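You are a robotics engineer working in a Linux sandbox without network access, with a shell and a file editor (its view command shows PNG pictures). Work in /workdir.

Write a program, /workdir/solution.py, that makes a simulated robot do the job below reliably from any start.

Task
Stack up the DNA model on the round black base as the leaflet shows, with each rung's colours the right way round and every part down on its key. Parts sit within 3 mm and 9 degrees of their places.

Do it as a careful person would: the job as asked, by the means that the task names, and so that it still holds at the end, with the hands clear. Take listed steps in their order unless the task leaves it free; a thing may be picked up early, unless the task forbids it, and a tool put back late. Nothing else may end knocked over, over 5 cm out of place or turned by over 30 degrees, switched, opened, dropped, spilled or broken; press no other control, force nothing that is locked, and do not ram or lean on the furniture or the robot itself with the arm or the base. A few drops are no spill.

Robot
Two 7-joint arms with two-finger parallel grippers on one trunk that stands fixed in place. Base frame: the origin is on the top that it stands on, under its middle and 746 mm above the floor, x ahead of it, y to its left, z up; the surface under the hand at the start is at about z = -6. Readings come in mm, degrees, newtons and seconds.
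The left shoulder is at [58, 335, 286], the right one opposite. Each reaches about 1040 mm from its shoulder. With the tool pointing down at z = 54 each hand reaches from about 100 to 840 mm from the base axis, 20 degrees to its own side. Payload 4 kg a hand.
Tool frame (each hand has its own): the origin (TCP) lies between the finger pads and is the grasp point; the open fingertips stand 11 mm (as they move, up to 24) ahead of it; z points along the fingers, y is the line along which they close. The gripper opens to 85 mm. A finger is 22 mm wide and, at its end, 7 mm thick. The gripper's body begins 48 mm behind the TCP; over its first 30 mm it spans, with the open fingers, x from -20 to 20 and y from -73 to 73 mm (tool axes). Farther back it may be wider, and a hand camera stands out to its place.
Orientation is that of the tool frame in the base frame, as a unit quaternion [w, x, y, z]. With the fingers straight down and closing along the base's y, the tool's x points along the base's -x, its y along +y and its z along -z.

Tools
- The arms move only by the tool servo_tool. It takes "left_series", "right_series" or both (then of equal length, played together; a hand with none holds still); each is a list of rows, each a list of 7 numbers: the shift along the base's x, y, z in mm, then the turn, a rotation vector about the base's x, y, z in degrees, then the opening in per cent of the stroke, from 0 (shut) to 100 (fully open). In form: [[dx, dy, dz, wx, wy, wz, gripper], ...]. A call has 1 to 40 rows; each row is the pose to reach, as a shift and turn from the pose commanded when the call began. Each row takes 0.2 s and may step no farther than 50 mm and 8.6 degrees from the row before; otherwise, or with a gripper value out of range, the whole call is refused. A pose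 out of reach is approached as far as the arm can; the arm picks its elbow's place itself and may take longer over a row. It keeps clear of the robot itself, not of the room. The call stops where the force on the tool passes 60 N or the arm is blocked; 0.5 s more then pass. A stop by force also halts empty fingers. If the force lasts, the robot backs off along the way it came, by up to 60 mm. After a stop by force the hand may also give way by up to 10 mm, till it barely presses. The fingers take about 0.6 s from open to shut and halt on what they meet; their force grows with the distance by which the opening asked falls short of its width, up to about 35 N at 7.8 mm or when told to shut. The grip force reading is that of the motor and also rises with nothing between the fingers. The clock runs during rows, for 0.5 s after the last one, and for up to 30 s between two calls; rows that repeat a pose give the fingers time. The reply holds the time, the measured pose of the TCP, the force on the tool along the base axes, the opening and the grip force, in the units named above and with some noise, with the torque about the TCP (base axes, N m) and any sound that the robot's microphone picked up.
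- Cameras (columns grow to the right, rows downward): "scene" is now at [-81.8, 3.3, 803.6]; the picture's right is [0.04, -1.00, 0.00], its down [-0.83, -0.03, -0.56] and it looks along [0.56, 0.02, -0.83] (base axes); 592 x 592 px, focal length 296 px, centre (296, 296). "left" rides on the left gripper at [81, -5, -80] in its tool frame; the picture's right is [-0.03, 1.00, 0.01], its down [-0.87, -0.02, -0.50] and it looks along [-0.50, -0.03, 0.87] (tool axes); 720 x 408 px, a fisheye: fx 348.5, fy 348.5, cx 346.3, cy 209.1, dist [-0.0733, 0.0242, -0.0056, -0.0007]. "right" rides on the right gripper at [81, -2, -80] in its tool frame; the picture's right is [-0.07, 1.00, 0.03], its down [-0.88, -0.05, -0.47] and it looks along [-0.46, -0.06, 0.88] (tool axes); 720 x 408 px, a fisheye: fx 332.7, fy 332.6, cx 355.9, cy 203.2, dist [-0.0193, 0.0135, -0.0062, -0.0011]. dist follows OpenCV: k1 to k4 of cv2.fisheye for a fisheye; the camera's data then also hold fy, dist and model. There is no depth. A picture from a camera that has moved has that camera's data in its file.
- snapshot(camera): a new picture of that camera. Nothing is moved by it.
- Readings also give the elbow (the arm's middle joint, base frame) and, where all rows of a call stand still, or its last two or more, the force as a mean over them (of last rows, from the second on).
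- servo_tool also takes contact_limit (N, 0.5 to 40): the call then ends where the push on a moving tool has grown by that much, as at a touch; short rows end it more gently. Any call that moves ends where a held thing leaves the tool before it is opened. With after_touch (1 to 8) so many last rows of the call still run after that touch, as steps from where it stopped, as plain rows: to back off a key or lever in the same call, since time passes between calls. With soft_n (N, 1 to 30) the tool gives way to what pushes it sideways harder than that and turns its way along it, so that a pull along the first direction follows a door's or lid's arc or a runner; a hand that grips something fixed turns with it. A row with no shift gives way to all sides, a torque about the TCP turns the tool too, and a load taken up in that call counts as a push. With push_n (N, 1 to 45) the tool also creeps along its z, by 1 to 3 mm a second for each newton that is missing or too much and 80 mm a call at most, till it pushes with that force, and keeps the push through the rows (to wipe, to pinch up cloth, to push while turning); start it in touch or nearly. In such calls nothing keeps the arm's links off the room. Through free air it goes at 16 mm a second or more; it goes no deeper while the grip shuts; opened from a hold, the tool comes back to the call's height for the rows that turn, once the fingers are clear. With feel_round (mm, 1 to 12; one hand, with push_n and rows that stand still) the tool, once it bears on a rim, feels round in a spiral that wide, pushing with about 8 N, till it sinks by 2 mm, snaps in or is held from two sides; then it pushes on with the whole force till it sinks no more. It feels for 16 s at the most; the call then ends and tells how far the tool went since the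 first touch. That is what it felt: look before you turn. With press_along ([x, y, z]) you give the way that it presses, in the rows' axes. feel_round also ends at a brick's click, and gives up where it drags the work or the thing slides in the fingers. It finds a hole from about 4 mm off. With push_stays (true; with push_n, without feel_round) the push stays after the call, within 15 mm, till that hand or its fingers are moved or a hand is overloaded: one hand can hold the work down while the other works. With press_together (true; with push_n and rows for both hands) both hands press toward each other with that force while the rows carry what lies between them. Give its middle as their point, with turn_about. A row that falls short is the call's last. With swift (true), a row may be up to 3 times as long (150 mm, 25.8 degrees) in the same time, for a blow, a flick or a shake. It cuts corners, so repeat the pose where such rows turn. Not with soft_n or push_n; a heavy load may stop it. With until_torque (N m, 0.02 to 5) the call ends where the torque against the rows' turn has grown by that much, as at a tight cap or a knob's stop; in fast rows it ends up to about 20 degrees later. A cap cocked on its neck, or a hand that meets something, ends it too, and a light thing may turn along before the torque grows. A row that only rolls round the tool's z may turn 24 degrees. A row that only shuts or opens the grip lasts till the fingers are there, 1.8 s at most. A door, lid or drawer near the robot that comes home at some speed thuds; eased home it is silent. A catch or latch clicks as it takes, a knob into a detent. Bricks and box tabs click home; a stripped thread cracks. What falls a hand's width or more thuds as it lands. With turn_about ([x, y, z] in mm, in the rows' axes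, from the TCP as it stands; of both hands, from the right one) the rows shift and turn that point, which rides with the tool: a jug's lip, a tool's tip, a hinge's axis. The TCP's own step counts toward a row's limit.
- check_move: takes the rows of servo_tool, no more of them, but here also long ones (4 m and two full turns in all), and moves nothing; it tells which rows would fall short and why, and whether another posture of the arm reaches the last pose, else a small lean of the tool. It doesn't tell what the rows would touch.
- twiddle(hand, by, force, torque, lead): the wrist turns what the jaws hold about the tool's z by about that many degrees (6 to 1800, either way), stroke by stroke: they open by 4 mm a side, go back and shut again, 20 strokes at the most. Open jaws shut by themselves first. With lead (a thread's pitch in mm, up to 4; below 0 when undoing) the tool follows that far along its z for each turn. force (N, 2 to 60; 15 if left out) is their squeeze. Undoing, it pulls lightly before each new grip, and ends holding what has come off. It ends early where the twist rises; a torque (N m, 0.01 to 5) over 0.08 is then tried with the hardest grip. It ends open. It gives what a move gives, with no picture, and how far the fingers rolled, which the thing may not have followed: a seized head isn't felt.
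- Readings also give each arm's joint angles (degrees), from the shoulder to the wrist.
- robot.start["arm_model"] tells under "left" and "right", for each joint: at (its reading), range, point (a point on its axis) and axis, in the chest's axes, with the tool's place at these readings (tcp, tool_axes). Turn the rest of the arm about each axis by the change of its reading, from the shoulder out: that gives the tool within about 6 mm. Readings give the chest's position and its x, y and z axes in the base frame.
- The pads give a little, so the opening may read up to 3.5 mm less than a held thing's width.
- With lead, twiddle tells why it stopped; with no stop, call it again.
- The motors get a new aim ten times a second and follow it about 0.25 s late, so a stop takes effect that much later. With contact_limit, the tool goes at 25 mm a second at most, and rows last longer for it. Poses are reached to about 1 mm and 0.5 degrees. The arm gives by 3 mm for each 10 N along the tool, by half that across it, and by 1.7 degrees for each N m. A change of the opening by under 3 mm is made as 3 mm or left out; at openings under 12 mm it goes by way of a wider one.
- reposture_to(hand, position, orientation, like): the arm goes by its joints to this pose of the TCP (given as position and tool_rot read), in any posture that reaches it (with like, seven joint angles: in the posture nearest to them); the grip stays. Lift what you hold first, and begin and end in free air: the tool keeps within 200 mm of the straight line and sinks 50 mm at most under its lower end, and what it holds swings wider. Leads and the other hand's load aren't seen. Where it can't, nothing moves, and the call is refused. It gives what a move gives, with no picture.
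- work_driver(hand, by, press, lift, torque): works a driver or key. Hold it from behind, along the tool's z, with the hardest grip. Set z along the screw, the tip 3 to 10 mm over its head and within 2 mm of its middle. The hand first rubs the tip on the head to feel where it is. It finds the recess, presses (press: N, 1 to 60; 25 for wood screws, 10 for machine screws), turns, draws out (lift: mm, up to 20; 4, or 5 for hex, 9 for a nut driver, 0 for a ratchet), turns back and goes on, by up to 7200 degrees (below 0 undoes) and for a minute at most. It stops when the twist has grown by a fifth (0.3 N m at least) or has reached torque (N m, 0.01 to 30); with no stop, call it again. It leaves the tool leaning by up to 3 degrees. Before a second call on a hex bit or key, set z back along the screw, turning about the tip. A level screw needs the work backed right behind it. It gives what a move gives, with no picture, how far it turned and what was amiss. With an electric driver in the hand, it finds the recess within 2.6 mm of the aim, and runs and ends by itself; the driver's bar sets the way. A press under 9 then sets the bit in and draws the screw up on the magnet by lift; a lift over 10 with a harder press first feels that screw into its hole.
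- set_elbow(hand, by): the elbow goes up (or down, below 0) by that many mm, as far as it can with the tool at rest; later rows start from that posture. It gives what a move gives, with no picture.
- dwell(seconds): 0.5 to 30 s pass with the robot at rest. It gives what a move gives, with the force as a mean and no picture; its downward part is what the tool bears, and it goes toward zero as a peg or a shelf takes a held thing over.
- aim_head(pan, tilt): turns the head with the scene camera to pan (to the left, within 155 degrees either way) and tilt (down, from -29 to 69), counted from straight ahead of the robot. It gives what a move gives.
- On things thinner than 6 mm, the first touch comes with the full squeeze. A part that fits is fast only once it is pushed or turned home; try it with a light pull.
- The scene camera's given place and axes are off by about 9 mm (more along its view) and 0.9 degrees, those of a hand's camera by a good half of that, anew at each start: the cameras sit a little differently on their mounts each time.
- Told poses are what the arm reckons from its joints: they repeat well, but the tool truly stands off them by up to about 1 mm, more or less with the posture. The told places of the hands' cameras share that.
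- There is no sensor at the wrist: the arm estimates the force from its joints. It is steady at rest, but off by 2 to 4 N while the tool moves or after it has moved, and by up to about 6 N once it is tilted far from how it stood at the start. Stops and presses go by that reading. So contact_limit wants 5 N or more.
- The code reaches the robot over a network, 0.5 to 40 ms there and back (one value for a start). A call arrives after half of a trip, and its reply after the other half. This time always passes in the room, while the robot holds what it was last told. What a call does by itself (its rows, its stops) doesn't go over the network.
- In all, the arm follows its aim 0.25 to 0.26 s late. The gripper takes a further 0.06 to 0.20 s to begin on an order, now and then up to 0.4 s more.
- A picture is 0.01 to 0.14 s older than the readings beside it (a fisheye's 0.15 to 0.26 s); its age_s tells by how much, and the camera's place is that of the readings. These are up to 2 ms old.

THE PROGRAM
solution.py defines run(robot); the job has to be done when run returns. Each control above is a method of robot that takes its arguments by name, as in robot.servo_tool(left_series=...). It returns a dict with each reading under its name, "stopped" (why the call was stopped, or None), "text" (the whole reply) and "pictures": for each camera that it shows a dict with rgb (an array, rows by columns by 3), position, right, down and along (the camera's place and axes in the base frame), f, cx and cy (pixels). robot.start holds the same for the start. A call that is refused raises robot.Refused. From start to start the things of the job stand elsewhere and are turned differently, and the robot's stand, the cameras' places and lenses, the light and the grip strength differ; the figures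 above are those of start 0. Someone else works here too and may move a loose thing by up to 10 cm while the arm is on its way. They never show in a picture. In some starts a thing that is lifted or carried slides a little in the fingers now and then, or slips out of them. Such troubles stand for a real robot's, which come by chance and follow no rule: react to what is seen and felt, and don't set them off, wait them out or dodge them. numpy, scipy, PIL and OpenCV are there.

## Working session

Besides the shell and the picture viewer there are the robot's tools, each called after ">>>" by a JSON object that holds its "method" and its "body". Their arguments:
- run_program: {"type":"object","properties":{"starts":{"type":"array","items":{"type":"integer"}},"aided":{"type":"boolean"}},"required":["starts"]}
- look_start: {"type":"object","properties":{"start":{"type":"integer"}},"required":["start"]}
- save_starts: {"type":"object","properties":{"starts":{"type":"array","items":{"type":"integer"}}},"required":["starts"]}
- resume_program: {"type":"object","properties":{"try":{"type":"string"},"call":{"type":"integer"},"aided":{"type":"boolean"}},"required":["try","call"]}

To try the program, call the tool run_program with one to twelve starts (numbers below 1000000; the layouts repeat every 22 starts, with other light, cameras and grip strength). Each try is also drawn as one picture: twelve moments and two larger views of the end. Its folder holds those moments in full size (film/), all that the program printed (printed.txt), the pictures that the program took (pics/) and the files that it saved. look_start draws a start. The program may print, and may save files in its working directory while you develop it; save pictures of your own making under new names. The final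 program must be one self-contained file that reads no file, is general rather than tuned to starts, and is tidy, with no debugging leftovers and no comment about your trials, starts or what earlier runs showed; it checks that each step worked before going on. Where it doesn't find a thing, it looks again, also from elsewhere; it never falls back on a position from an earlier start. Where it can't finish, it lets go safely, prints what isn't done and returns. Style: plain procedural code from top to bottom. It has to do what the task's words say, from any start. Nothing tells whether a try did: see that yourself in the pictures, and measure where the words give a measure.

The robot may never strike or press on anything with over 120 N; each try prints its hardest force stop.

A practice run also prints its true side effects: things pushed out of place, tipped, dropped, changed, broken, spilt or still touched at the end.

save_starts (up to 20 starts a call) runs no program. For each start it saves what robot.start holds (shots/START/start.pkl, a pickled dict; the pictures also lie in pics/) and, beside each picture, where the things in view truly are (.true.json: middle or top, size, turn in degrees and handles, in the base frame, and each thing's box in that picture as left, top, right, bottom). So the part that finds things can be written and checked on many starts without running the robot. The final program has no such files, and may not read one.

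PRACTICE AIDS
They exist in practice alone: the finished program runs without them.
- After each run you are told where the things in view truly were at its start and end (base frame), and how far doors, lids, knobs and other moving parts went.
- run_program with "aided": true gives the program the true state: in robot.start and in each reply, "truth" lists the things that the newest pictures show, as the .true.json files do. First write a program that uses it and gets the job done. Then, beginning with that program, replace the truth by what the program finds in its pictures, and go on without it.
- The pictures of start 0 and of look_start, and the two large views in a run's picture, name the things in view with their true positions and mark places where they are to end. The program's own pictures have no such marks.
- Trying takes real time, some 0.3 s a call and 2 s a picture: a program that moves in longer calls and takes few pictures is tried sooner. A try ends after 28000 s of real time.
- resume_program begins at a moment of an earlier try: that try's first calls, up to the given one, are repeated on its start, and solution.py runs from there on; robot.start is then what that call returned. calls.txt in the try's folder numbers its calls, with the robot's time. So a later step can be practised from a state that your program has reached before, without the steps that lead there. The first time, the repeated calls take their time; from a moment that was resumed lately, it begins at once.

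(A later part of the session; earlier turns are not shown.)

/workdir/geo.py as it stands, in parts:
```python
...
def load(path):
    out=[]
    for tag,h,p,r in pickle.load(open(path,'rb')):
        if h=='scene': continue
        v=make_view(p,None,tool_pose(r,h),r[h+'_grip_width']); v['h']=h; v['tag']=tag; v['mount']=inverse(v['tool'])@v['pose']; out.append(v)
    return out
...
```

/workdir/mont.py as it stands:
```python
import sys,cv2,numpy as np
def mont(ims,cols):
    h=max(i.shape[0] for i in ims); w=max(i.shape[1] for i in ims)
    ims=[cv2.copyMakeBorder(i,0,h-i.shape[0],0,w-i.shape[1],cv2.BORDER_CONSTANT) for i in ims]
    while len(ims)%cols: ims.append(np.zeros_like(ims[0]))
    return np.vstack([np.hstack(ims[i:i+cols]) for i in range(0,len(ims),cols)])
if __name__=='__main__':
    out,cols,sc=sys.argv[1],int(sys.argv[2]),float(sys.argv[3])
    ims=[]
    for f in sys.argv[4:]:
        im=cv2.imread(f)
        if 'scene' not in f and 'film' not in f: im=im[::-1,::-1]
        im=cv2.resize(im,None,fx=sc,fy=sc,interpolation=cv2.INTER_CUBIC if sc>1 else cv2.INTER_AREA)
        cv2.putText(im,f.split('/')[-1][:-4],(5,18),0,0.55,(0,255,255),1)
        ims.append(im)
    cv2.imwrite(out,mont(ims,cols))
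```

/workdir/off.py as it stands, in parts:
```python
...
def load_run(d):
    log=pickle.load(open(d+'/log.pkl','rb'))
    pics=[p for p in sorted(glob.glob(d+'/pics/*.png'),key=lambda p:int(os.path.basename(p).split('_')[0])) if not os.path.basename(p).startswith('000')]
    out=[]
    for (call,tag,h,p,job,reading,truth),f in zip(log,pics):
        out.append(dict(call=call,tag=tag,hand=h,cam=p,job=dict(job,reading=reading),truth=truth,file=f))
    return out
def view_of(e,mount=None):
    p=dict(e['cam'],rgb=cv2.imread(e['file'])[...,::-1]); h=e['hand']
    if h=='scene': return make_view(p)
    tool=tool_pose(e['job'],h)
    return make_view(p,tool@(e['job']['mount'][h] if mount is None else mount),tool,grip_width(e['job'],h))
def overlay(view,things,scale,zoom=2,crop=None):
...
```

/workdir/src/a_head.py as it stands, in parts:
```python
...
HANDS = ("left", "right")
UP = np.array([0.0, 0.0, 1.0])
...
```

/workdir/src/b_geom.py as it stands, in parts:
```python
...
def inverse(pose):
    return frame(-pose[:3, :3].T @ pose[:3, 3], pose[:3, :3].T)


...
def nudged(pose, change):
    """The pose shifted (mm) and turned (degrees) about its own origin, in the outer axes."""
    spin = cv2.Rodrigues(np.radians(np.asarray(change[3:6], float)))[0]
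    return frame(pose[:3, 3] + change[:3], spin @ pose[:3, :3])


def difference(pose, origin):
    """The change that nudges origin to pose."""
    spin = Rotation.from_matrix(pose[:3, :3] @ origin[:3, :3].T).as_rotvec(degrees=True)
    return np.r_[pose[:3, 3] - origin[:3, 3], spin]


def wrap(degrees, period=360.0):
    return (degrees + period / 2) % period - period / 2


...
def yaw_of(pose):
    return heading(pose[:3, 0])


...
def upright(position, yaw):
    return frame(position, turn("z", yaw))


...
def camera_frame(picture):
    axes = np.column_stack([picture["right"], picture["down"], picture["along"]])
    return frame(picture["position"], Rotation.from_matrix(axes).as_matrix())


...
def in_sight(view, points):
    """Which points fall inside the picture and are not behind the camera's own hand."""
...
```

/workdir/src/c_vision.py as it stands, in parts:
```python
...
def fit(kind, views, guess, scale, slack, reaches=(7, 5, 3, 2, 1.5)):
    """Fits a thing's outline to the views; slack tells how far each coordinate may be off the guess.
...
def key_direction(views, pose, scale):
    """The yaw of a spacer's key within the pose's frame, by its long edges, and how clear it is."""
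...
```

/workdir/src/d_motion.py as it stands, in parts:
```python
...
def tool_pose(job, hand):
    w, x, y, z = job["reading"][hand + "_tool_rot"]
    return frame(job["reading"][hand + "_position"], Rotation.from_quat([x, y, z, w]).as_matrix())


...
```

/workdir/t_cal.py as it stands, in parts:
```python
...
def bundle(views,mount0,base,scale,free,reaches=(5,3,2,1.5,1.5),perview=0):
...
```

View /workdir/v/a.png

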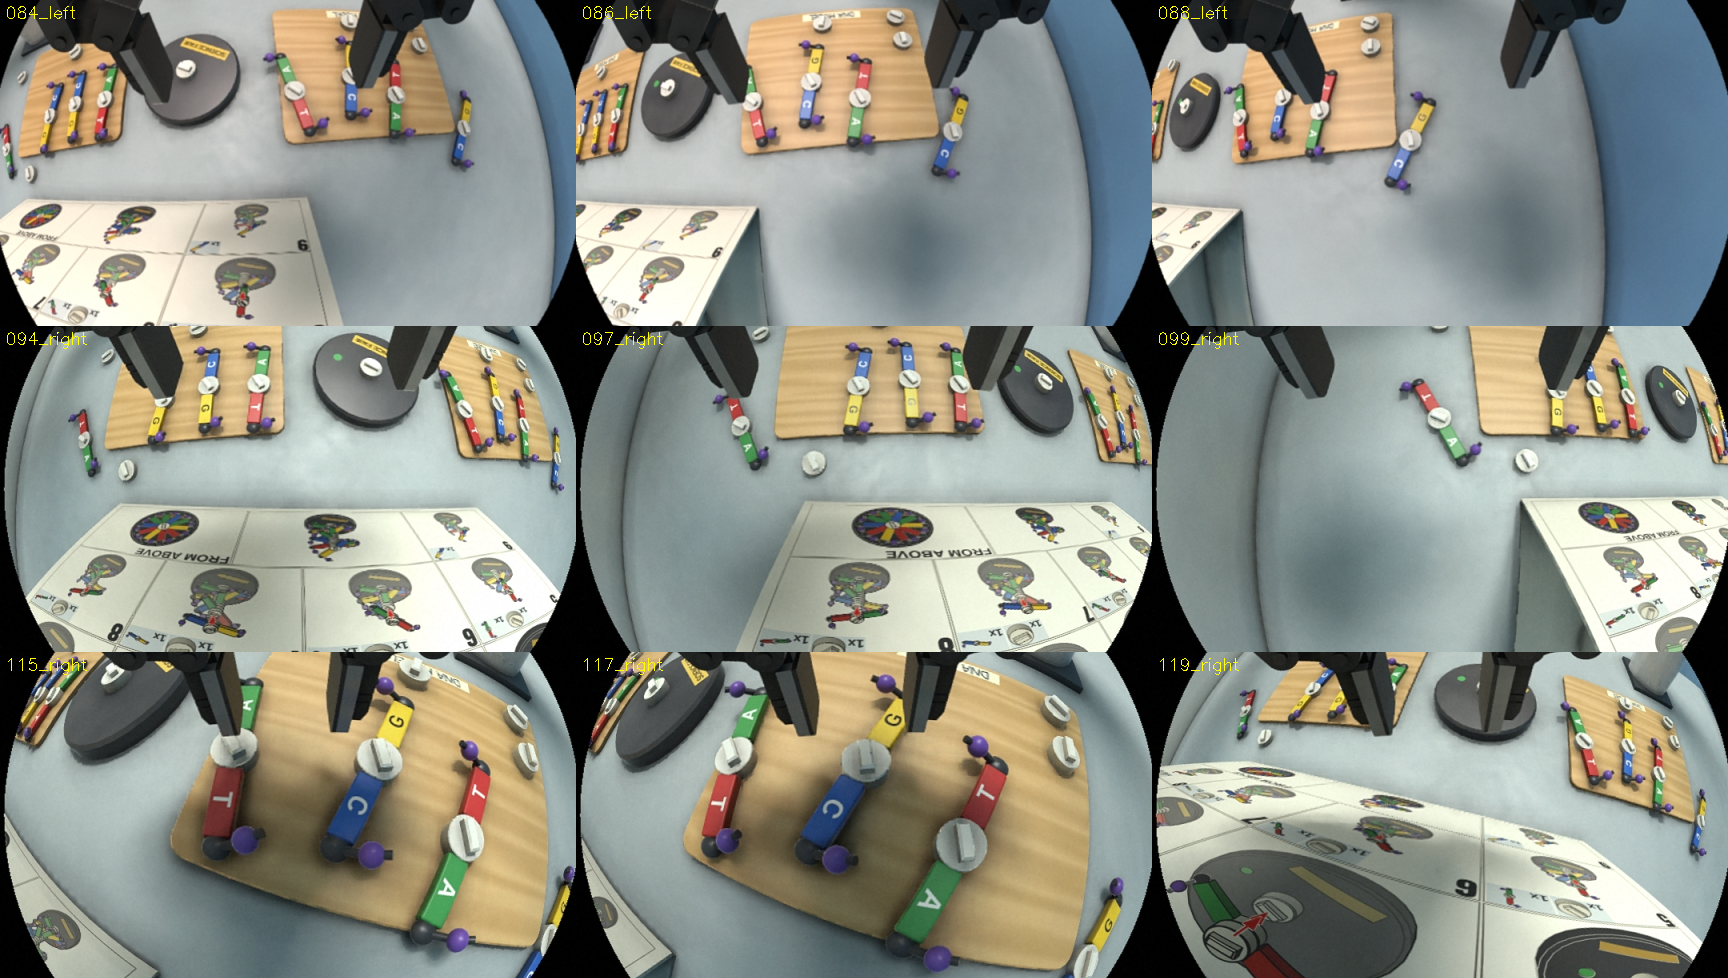

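```bash
cd /workdir && cat > t_cal2.py <<'EOF'
from t_cal import *
for d in ('runs/007_start1','runs/007_start17'):
    L=load_run(d)
    for h in HANDS:
        E=[e for e in L if 'calibrate' in e['tag'] and e['hand']==h]; after=L[-1]['job']; nom=E[0]['job']['mount'][h]
        V=[view_of(e) for e in E]
        V2=[dict(v,tool=camera_frame(e['cam'])@inverse(nom)) for v,e in zip(V,E)]
        for VV in (V,V2):
          for pv in (0,1):
            x,sd,med,_=bundle(VV,after['mount'][h],after['base'][h],after['scale'],'',perview=pv)
            tot=difference(nudged(after['mount'][h],x),nom)
            print(h,pv,tot.round(2),x[6:11].round(3),'med',med.round(3), x[15:].reshape(-1,6).std(0).round(2) if pv else '')
L=load_run('runs/007_start1')
for e in L[1:]:
    h=e['hand']; print(e['call'],h,difference(camera_frame(e['cam'])@inverse(L[0]['job']['mount'][h]),tool_pose(e['job'],h)).round(2), difference(tool_pose(e['job'],h),e['job']['aim'][h]).round(2))
EOF
python3 t_cal2.py
```

```text
left 0 [ 4.99 -1.9  -3.76 -0.37 -0.15  0.64] [ 260.194   21.97    -7.715 -119.191    0.974] med 0.377 
left 1 [ 4.72 -1.6  -4.28 -0.13  0.06  0.36] [ 260.406   22.159   -8.233 -118.879    0.977] med 0.148 [0.46 0.3  0.14 0.17 0.23 0.07]
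left 0 [ 5.09 -1.79 -5.21 -0.37 -0.18  0.57] [ 260.524   22.083   -7.614 -119.116    0.98 ] med 0.379 
left 1 [ 4.92 -1.56 -4.57 -0.22 -0.12  0.41] [ 260.68    22.195   -8.336 -118.938    0.979] med 0.151 [0.36 0.3  0.24 0.12 0.22 0.07]
right 0 [-3.29  0.27  9.65 -0.62  0.31 -0.3 ] [ 260.713   23.149   -8.038 -118.427    0.987] med 0.444 
right 1 [-3.83 -0.04 11.51 -0.7   0.46 -0.54] [ 261.093   23.081   -9.757 -118.174    0.985] med 0.156 [0.43 0.23 0.24 0.17 0.16 0.04]
right 0 [-3.01  0.36  9.49 -0.63  0.21 -0.33] [ 260.708   23.229   -8.365 -118.303    0.989] med 0.461 
right 1 [-3.54  0.18 11.09 -0.68  0.36 -0.52] [ 261.018   23.137  -10.25  -118.138    0.989] med 0.16 [0.36 0.21 0.35 0.17 0.17 0.03]
left 0 [ 3.23  1.55 -7.07  0.08  0.09  0.31] [ 260.92   122.907   -8.593 -152.17     1.046] med 0.346 
left 1 [ 3.3   1.05 -6.01  0.01  0.02  0.14] [ 261.086  122.856   -9.285 -152.071    1.045] med 0.216 [0.31 0.14 0.39 0.14 0.16 0.13]
left 0 [ 3.91  1.99 -7.15  0.2  -0.08  0.33] [ 261.111  122.856   -8.492 -152.194    1.046] med 0.456 
left 1 [ 3.76  1.14 -6.25  0.03 -0.1   0.11] [ 261.24   122.784   -9.037 -152.091    1.045] med 0.216 [0.43 0.21 0.49 0.14 0.14 0.14]
right 0 [ 1.48  1.73  2.65 -0.28  0.31  0.13] [ 260.607  123.21   -11.216 -151.993    1.044] med 0.383 
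right 1 [ 1.9   1.22  1.63 -0.38  0.14 -0.03] [ 260.804  122.714  -10.911 -151.951    1.048] med 0.16 [0.45 0.41 0.56 0.16 0.2  0.12]
right 0 [ 2.52  1.88 -0.5  -0.3   0.06  0.41] [ 260.701  122.733  -10.429 -152.311    1.059] med 0.42 
right 1 [ 1.82  1.55  1.45 -0.26  0.01 -0.06] [ 260.81   122.657  -10.247 -151.854    1.047] med 0.163 [0.5  0.41 0.62 0.16 0.17 0.09]
15 left [ 0.45 -0.13 -0.2  -0.08 -0.14  0.06] [ 0.22 -0.48 -0.25  0.48 -0.26  0.02]
17 left [ 0.3   0.05 -0.23 -0.14 -0.08 -0.02] [-0.17 -0.02  0.23  0.   -0.08 -0.2 ]
19 left [ 0.05 -0.23 -0.27  0.01 -0.02 -0.02] [ 0.56 -0.08  0.45 -0.09 -0.03  0.05]
21 left [ 0.24 -0.2   0.09 -0.13 -0.16  0.03] [ 0.28 -0.03 -0.38 -0.01 -0.1   0.05]
23 left [ 0.43 -0.08 -0.58 -0.04 -0.17 -0.09] [ 0.19 -0.06 -0.17  0.04 -0.12  0.12]
25 left [ 0.06  0.18 -0.29 -0.02 -0.22 -0.06] [ 0.97  0.35 -0.11  0.04  0.02  0.13]
28 left [ 0.36  0.35 -0.39  0.22 -0.23 -0.07] [ 0.14  0.14  0.01 -0.2  -0.06 -0.18]
30 left [ 0.34  0.25 -0.36  0.04 -0.22  0.06] [-0.37  0.14  0.02 -0.14 -0.03 -0.07]
39 right [ 0.    0.28 -0.13  0.1  -0.05  0.05] [-0.4  -0.03 -0.29  0.09 -0.16  0.29]
41 right [-0.4  -0.08 -0.05  0.06 -0.1   0.08] [-0.03 -0.02  0.   -0.09 -0.06  0.1 ]
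43 right [-0.36  0.05 -0.39  0.   -0.13 -0.01] [ 0.02 -0.01  0.33  0.09 -0.03  0.12]
45 right [-0.21  0.18 -0.05  0.01 -0.19  0.01] [ 0.44 -0.12  0.4  -0.14  0.04  0.01]
47 right [-0.07 -0.07 -0.41  0.11 -0.03  0.05] [0.13 0.13 0.31 0.03 0.13 0.28]
49 right [-0.09  0.26 -0.64  0.13 -0.03  0.11] [-0.15  0.48  0.25 -0.27 -0.03 -0.17]
51 right [-0.06  0.22 -0.27 -0.05 -0.16  0.12] [ 0.15  0.01  0.41  0.4   0.08 -0.09]
53 right [-0.1   0.3  -0.96 -0.05 -0.12  0.11] [ 0.34 -0.13  0.16  0.11  0.04 -0.12]
63 left [ 0.04  0.25 -0.25 -0.12 -0.02  0.04] [-0.42 -0.24  0.19  0.19 -0.05 -0.25]
67 left [ 0.52  0.23 -0.3   0.01 -0.27  0.02] [ 0.32  0.25  0.15  0.01  0.05 -0.09]
69 left [ 0.37  0.27 -0.33  0.04 -0.3   0.1 ] [ 0.   -0.31 -0.33  0.03  0.05 -0.27]
71 left [ 0.53  0.21 -0.27  0.01 -0.22  0.12] [-0.4  -0.39  0.15 -0.19 -0.05  0.07]
76 right [ 0.56  0.15 -0.46  0.11 -0.15  0.02] [-0.24  0.01 -0.01 -0.2  -0.05  0.16]
78 right [ 0.32  0.24 -0.11 -0.04 -0.19  0.01] [ 0.   -0.31 -0.17  0.07 -0.05  0.19]
80 right [ 0.32  0.01 -0.26 -0.06 -0.14 -0.03] [-0.32 -0.55  0.23  0.11 -0.05 -0.17]
85 left [ 0.52  0.2  -0.39 -0.03 -0.24 -0.01] [-0.32  0.37 -0.43  0.19  0.07  0.12]
87 left [ 0.45  0.46 -0.33 -0.06 -0.27 -0.01] [-0.08 -0.12 -0.19  0.19  0.07  0.12]
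93 right [-0.47  0.27 -0.47  0.11 -0.14  0.12] [ 0.43  0.36  0.16 -0.18 -0.03 -0.02]
95 right [ 0.07  0.24 -0.5   0.11 -0.16  0.03] [-0.14 -0.07  0.16 -0.18 -0.03  0.07]
97 right [ 0.18 -0.02 -0.21 -0.01 -0.2   0.03] [ 0.05  0.23  0.17  0.37 -0.05 -0.04]
99 right [-0.43  0.43 -0.58  0.07 -0.12  0.09] [ 0.16 -0.07  0.08  0.   -0.   -0.13]
101 right [ 0.18  0.17 -0.16  0.1  -0.18  0.13] [-0.36 -0.3  -0.06 -0.2   0.06 -0.22]
103 right [ 0.02  0.34 -0.45 -0.03 -0.08  0.11] [-0.14  0.09  0.23  0.18  0.03  0.16]
105 right [ 0.37  0.1  -0.51  0.05 -0.17 -0.  ] [ 0.3  -0.35 -0.11  0.08  0.1   0.12]
107 right [-0.24  0.15 -0.66  0.05 -0.1   0.01] [-0.47  0.04 -0.11  0.    0.    0.12]
112 left [ 0.39  0.08 -0.38 -0.06 -0.17 -0.01] [-0.12 -0.48  0.17 -0.02 -0.18  0.03]
114 left [ 0.33 -0.03 -0.21 -0.   -0.24 -0.  ] [ 0.01  0.17 -0.21 -0.01 -0.09  0.03]
116 left [ 0.23  0.42 -0.47 -0.02 -0.21  0.02] [ 0.33  0.    0.13 -0.01 -0.09  0.17]
118 left [ 0.57  0.46 -0.9   0.01 -0.16  0.05] [-0.34 -0.13  0.21 -0.01 -0.09 -0.1 ]
120 left [ 0.04  0.33 -0.34  0.05 -0.15 -0.03] [ 0.26 -0.07  0.18 -0.09  0.01  0.01]
122 left [ 0.28  0.13 -0.55  0.04 -0.17 -0.  ] [-0.19  0.19  0.24  0.    0.    0.01]
```

```bash
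cd /workdir && cat > t_key.py <<'EOF'
from off import *
np.set_printoptions(suppress=True,linewidth=200)
ims=[]
for d,s in (('runs/007_start1',.98),('runs/007_start17',1.046)):
    L=load_run(d)
    for e in L[1:]:
        v=view_of(e,L[-1]['job']['mount'][e['hand']])
        for t in e['truth']:
            if 'spacer' not in t['name']: continue
            c=np.array(t['centre'])-8*s*UP
            dist=np.linalg.norm(c-v['pose'][:3,3])
            if dist>230 or not in_sight(v,c+np.array([[14,0,10],[-14,0,10],[0,14,10],[0,-14,10]])).all(): continue
            pose,share=fit('spacer',[v],upright(c,0),s,(5,5,.5,.5,.5,1))
            a,q=key_direction([v],pose,s)
            eye=v['pose'][:3,3]-c
            print(e['file'][-13:],c.round(),round(dist),'elev',round(np.degrees(np.arcsin(eye[2]/dist))),(pose[:3,3]-c).round(1),round(share,2),'err',round(wrap(a+yaw_of(pose)-t['yaw'],180),1),round(q,2))
            im=overlay(v,[('spacer',pose)],s,3,(c+8*UP,36)); ims.append(im)
cv2.imwrite('v/a.png',mont(ims,8))
EOF
time python3 t_key.py
```

```text
/028_left.png [148. -88.  -1.] 213 elev 45 [-0.2 -1.1 -0.1] 0.89 err 0.1 15.57
053_right.png [148. -88.  -1.] 215 elev 42 [-2.  -2.1  0.1] 0.97 err -0.0 17.95
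115_right.png [225. 337.  -1.] 229 elev 34 [-3.   4.2  0.2] 0.91 err -0.6 2.05
117_right.png [184. 334.  -1.] 224 elev 34 [-2.4  1.6  0.1] 0.91 err 0.0 17.65
117_right.png [225. 337.  -1.] 198 elev 40 [-1.7  1.7  0.1] 0.91 err -0.5 3.43
124_right.png [192. 235.  -1.] 222 elev 36 [-3.3  2.8  0.1] 0.85 err -2.5 2.9
126_right.png [192. 235.  -1.] 191 elev 43 [-4.1  2.7  0.2] 0.81 err -0.3 5.64
/027_left.png [204.  25.   1.] 193 elev 51 [ 1.9  1.4 -0.2] 0.65 err 1.1 4.66
/027_left.png [189. -24.   1.] 221 elev 42 [ 1.8  3.5 -0.3] 0.87 err -0.1 8.22
051_right.png [204.  25.   1.] 197 elev 51 [-1.6 -1.3  0.2] 0.92 err -0.2 32.26
056_right.png [204.  25.   1.] 222 elev 42 [-1.1 -1.6  0.1] 0.86 err -0.2 14.39
061_right.png [204.  25.   1.] 205 elev 48 [-1.1 -1.3  0.1] 0.91 err -0.7 9.45
103_right.png [204.  25.   1.] 162 elev 58 [-0.4  2.8  0.1] 0.88 err -0.3 18.45
103_right.png [189. -24.   1.] 172 elev 53 [-0.6  3.3  0.1] 0.88 err -0.1 24.66
105_right.png [204.  25.   1.] 155 elev 62 [-0.1  0.9  0.2] 0.79 err -0.9 6.93
real	0m2.486s
user	0m2.484s
sys	0m0.145s
```

View /workdir/v/a.png

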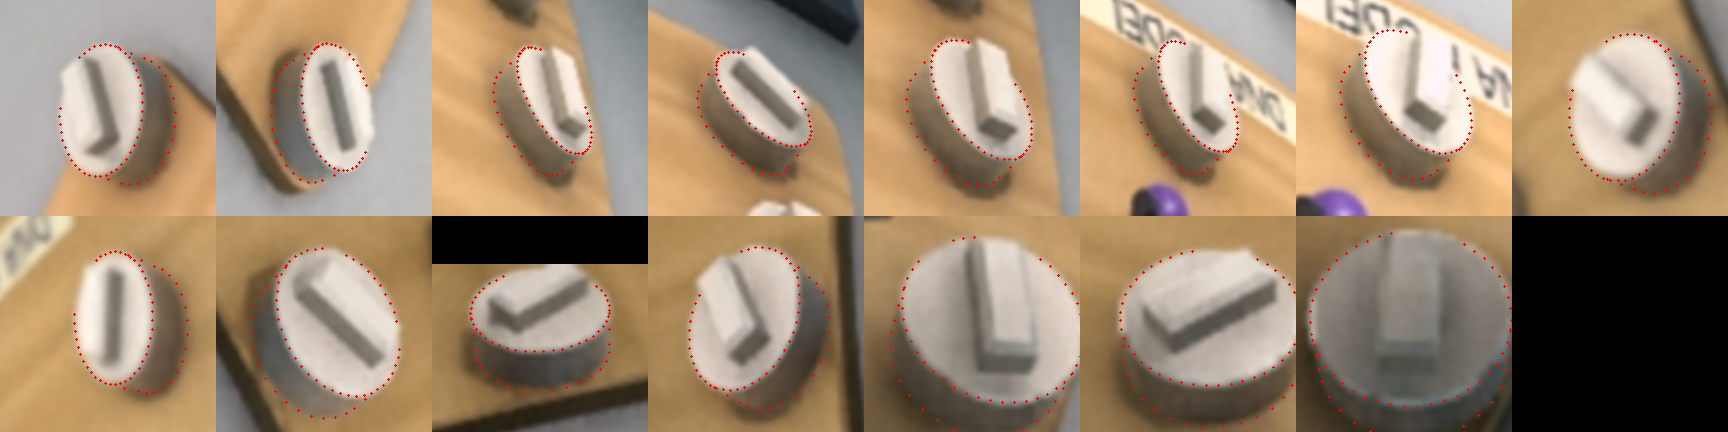

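View /workdir/runs/007_start17/film.png

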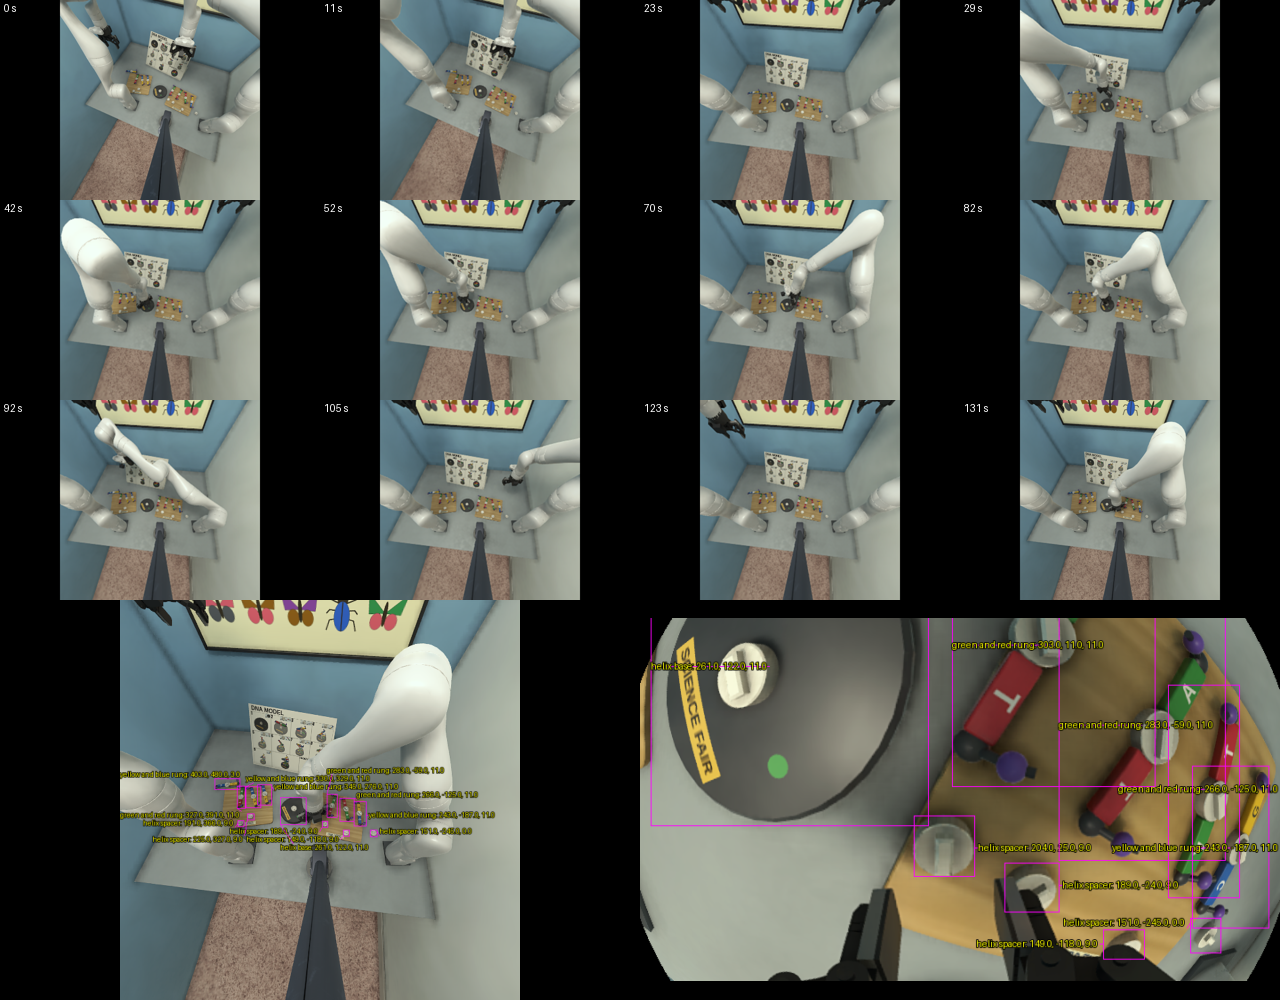

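```bash
cd /workdir && python3 - <<'EOF'
import pickle,json
s=pickle.load(open('shots/1/start.pkl','rb'))
for j in (s['arm_model']['left']['joints'] if 'joints' in s['arm_model']['left'] else [s['arm_model']['left']]): print(j)
for k in range(26):
    s=pickle.load(open(f'shots/{k}/start.pkl','rb'))
    print(k,[round(a) for a in s['left_joint angles']],[round(a) for a in s['left_position']],[round(a) for a in s['right_joint angles']],[round(a) for a in s['right_position']])
EOF
cat tab.py; grep -v "^   part\|^   base" runs/007_start17/printed.txt | cut -c1-220 | head -30
```

```text
{'at': [130.93, -43.31, 67.8, 100.7, 39.83, 96.71, 115.38], 'range': [[-175.0, 175.0], [-126.0, 126.0], [-175.0, 175.0], [2.0, 145.0], [-175.0, 175.0], [-117.0, 117.0], [-175.0, 175.0]], 'point': [[60.0, 330.0, -128.3], [64.1, 326.5, 0.0], [163.4, 431.3, 153.1], [253.3, 538.7, 310.3], [337.7, 350.2, 339.2], [382.7, 255.2, 351.9], [382.9, 254.8, 184.4]], 'axis': [[0.0, 0.0, -1.0], [0.7555, -0.6551, 0.0], [0.4494, 0.5182, 0.7277], [0.7268, 0.2616, -0.6351], [0.4269, -0.8964, 0.1195], [0.9028, 0.4301, 0.0011], [0.0022, -0.0019, -1.0]], 'slides': [False, False, False, False, False, False, False], 'tcp': [383.3, 254.5, 42.4], 'tool_axes': [[-1.0, -0.0017, -0.0022], [-0.0017, 1.0, -0.0019], [0.0022, -0.0019, -1.0]]}
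0 [-25, 40, -62, 82, 36, 78, 142] [539, 259, 239] [-17, 29, -52, 82, 23, 80, 145] [500, -214, 294]
1 [131, -43, 68, 101, 40, 97, 115] [383, 255, 328] [10, 22, -30, 80, 11, 80, 140] [447, -105, 316]
2 [9, 24, -32, 84, 13, 76, 138] [449, 99, 285] [-38, 26, -62, 96, 24, 73, 151] [456, -295, 266]
3 [32, 19, 68, 99, -19, 74, -140] [422, 449, 283] [36, 17, -8, 86, 2, 77, 135] [374, -41, 307]
4 [-4, 6, 30, 94, -3, 81, -145] [365, 510, 347] [54, 26, 4, 72, -2, 81, 130] [372, 59, 306]
5 [31, 26, 61, 94, -23, 74, -146] [480, 403, 263] [41, 20, -4, 88, 1, 72, 135] [375, -22, 278]
6 [-32, 24, -59, 87, 21, 81, 152] [469, 275, 314] [18, 23, -21, 78, 8, 81, 141] [451, -86, 319]
7 [35, 18, 69, 102, -18, 72, -140] [413, 444, 274] [46, 21, 0, 84, 0, 75, 134] [376, -4, 288]
8 [-26, 27, -53, 93, 22, 72, 149] [476, 262, 258] [-28, 31, -65, 84, 28, 83, 143] [487, -241, 305]
9 [-18, 11, 25, 88, -5, 82, -138] [372, 565, 343] [47, 24, -1, 83, 1, 73, 132] [375, 22, 266]
10 [0, 8, 26, 92, -4, 81, -153] [399, 470, 343] [48, 25, 0, 88, 0, 67, 133] [376, 18, 233]
11 [4, 4, 24, 95, -2, 81, -159] [389, 436, 345] [51, 26, 0, 70, 0, 84, 129] [372, 56, 323]
12 [30, 39, -9, 46, 6, 95, 144] [543, 15, 332] [-131, -43, -69, 101, -40, 96, -117] [389, -379, 308]
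13 [0, 16, -33, 84, 9, 83, 147] [430, 161, 346] [-4, 19, -40, 90, 13, 75, 143] [432, -158, 294]
14 [-1, 23, 37, 95, -15, 68, -138] [446, 529, 241] [45, 23, -2, 88, 1, 69, 133] [376, 2, 250]
15 [-128, -44, -75, 96, -42, 96, -127] [424, 339, 306] [43, 19, -2, 84, 1, 77, 135] [376, -17, 300]
16 [2, 25, 36, 79, -14, 81, -147] [505, 494, 303] [41, 21, -5, 90, 2, 69, 134] [376, -20, 255]
17 [-14, 18, 26, 94, -9, 70, -138] [412, 562, 266] [48, 22, 0, 73, 0, 85, 132] [375, 20, 337]
18 [7, 24, -34, 87, 14, 73, 138] [447, 109, 272] [-23, 29, -53, 92, 24, 71, 146] [485, -244, 246]
19 [-9, 16, 31, 90, -9, 76, -139] [413, 552, 301] [47, 22, 0, 82, 0, 75, 133] [376, 11, 287]
20 [-11, 27, 30, 85, -14, 72, -138] [474, 570, 249] [53, 28, 2, 79, -1, 72, 130] [371, 62, 250]
21 [-22, 23, 28, 85, -11, 75, -129] [410, 630, 277] [46, 24, 0, 89, 0, 67, 134] [376, 1, 240]
22 [-35, 25, -78, 93, 25, 82, 134] [410, 210, 320] [-12, 20, -48, 94, 15, 73, 141] [426, -174, 281]
23 [15, 22, 35, 81, -13, 80, -160] [514, 391, 309] [26, 12, -15, 88, 3, 80, 139] [365, -89, 337]
24 [-3, 15, -34, 87, 8, 81, 149] [425, 175, 336] [-10, 15, -41, 89, 10, 80, 148] [421, -186, 331]
25 [118, -31, 74, 104, 29, 86, 132] [371, 272, 324] [37, 16, -8, 82, 2, 82, 135] [374, -40, 335]
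import json,pickle,glob
for s in range(26):
    T={}
    for c in ['scene','left','right']:
        for t in json.load(open(f'shots/{s}/pics/000_{c}.true.json'))['things']:
            T[(t['name'],tuple(t['centre']))]=t
    st=pickle.load(open(f'shots/{s}/start.pkl','rb'))
    print('==',s,st['left_position'],st['right_position'],st['head pan, tilt'],st['left_joint angles'],st['right_joint angles'])
    for nm in sorted(set(k[0] for k in T)):
        L=[t for k,t in T.items() if k[0]==nm]
        print('  ',nm[:12],len(L),L[0]['size'],' '.join('(%d,%d,%d|%d%s)'%(*t['centre'],t['yaw'],(' T%d'%t['tilt']) if t['tilt'] else '') for t in L))
True [274. 122.] 1.06
   mount left [ 1.0900e+00  1.8100e+00 -4.1500e+00  1.8000e-01  3.2000e-01  1.7000e-01
  2.6086e+02  1.2296e+02 -8.2100e+00 -1.5200e+02  1.0200e+00] 1.0227 2.76
   touch True 0.49 0.0
True
   mount right [ 3.4600e+00  1.4800e+00 -1.0800e+00 -2.9000e-01  6.0000e-02  5.0000e-02
  2.6076e+02  1.2294e+02 -1.1260e+01 -1.5199e+02  1.0700e+00] 1.0677 3.4
   touch True 2.12 0.0
True
   @56 servo_tool ['right hand out of reach, approached as far as the arm can: row 2 (row 2: joint 4 at its end (1 is at the shoulder); short by 9.0 mm and 2.0 degrees)']
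   ! right [-25.  -11.7 -18.4   4.4   1.3  -8.3] None [59.8, 67.4, -14.3, 2.2, 36.4, 102.6, 103.4]
   @57 servo_tool ['right hand out of reach, approached as far as the arm can: row 1 (row 1: joint 4 at its end (1 is at the shoulder); short by 14.0 mm and 4.0 degrees)']
   ! right [-23.5 -12.  -17.7   4.    1.2  -7.2] None [59.9, 67.8, -14.2, 1.1, 36.6, 103.0, 105.0]
   @58 servo_tool ['right hand out of reach, approached as far as the arm can: row 1 (row 1: joint 4 at its end (1 is at the shoulder); short by 14.0 mm and 3.0 degrees)']
   ! right [-21.2 -11.4 -16.2   4.    0.8  -6.4] None [59.7, 67.1, -14.2, 2.4, 36.5, 102.0, 105.4]
   sheet [487. 168.  -0.] 0.93 [('green', 0.52), (None, 0.0), ('blue', 0.51), ('red', 0.44), ('red', 0.5), ('yellow', 0.53), ('green', 0.48), ('blue', 0.42)]
   sheet [487. 169.   1.] 0.89 [('green', 0.52), ('yellow', 0.53), ('blue', 0.52), ('red', 0.37), ('red', 0.48), ('yellow', 0.51), ('green', 0.53), ('blue', 0.37)]
['green', 'yellow', 'blue', 'red', 'red', 'yellow', 'green', 'blue']
[[[102.0, -186.0], [320.0, -229.0], [370.0, 27.0], [152.0, 70.0]], [[163.0, 458.0], [197.0, 218.0], [445.0, 253.0], [411.0, 494.0]]]
END 15 False True
                                                                                                                                                                                                                            
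```

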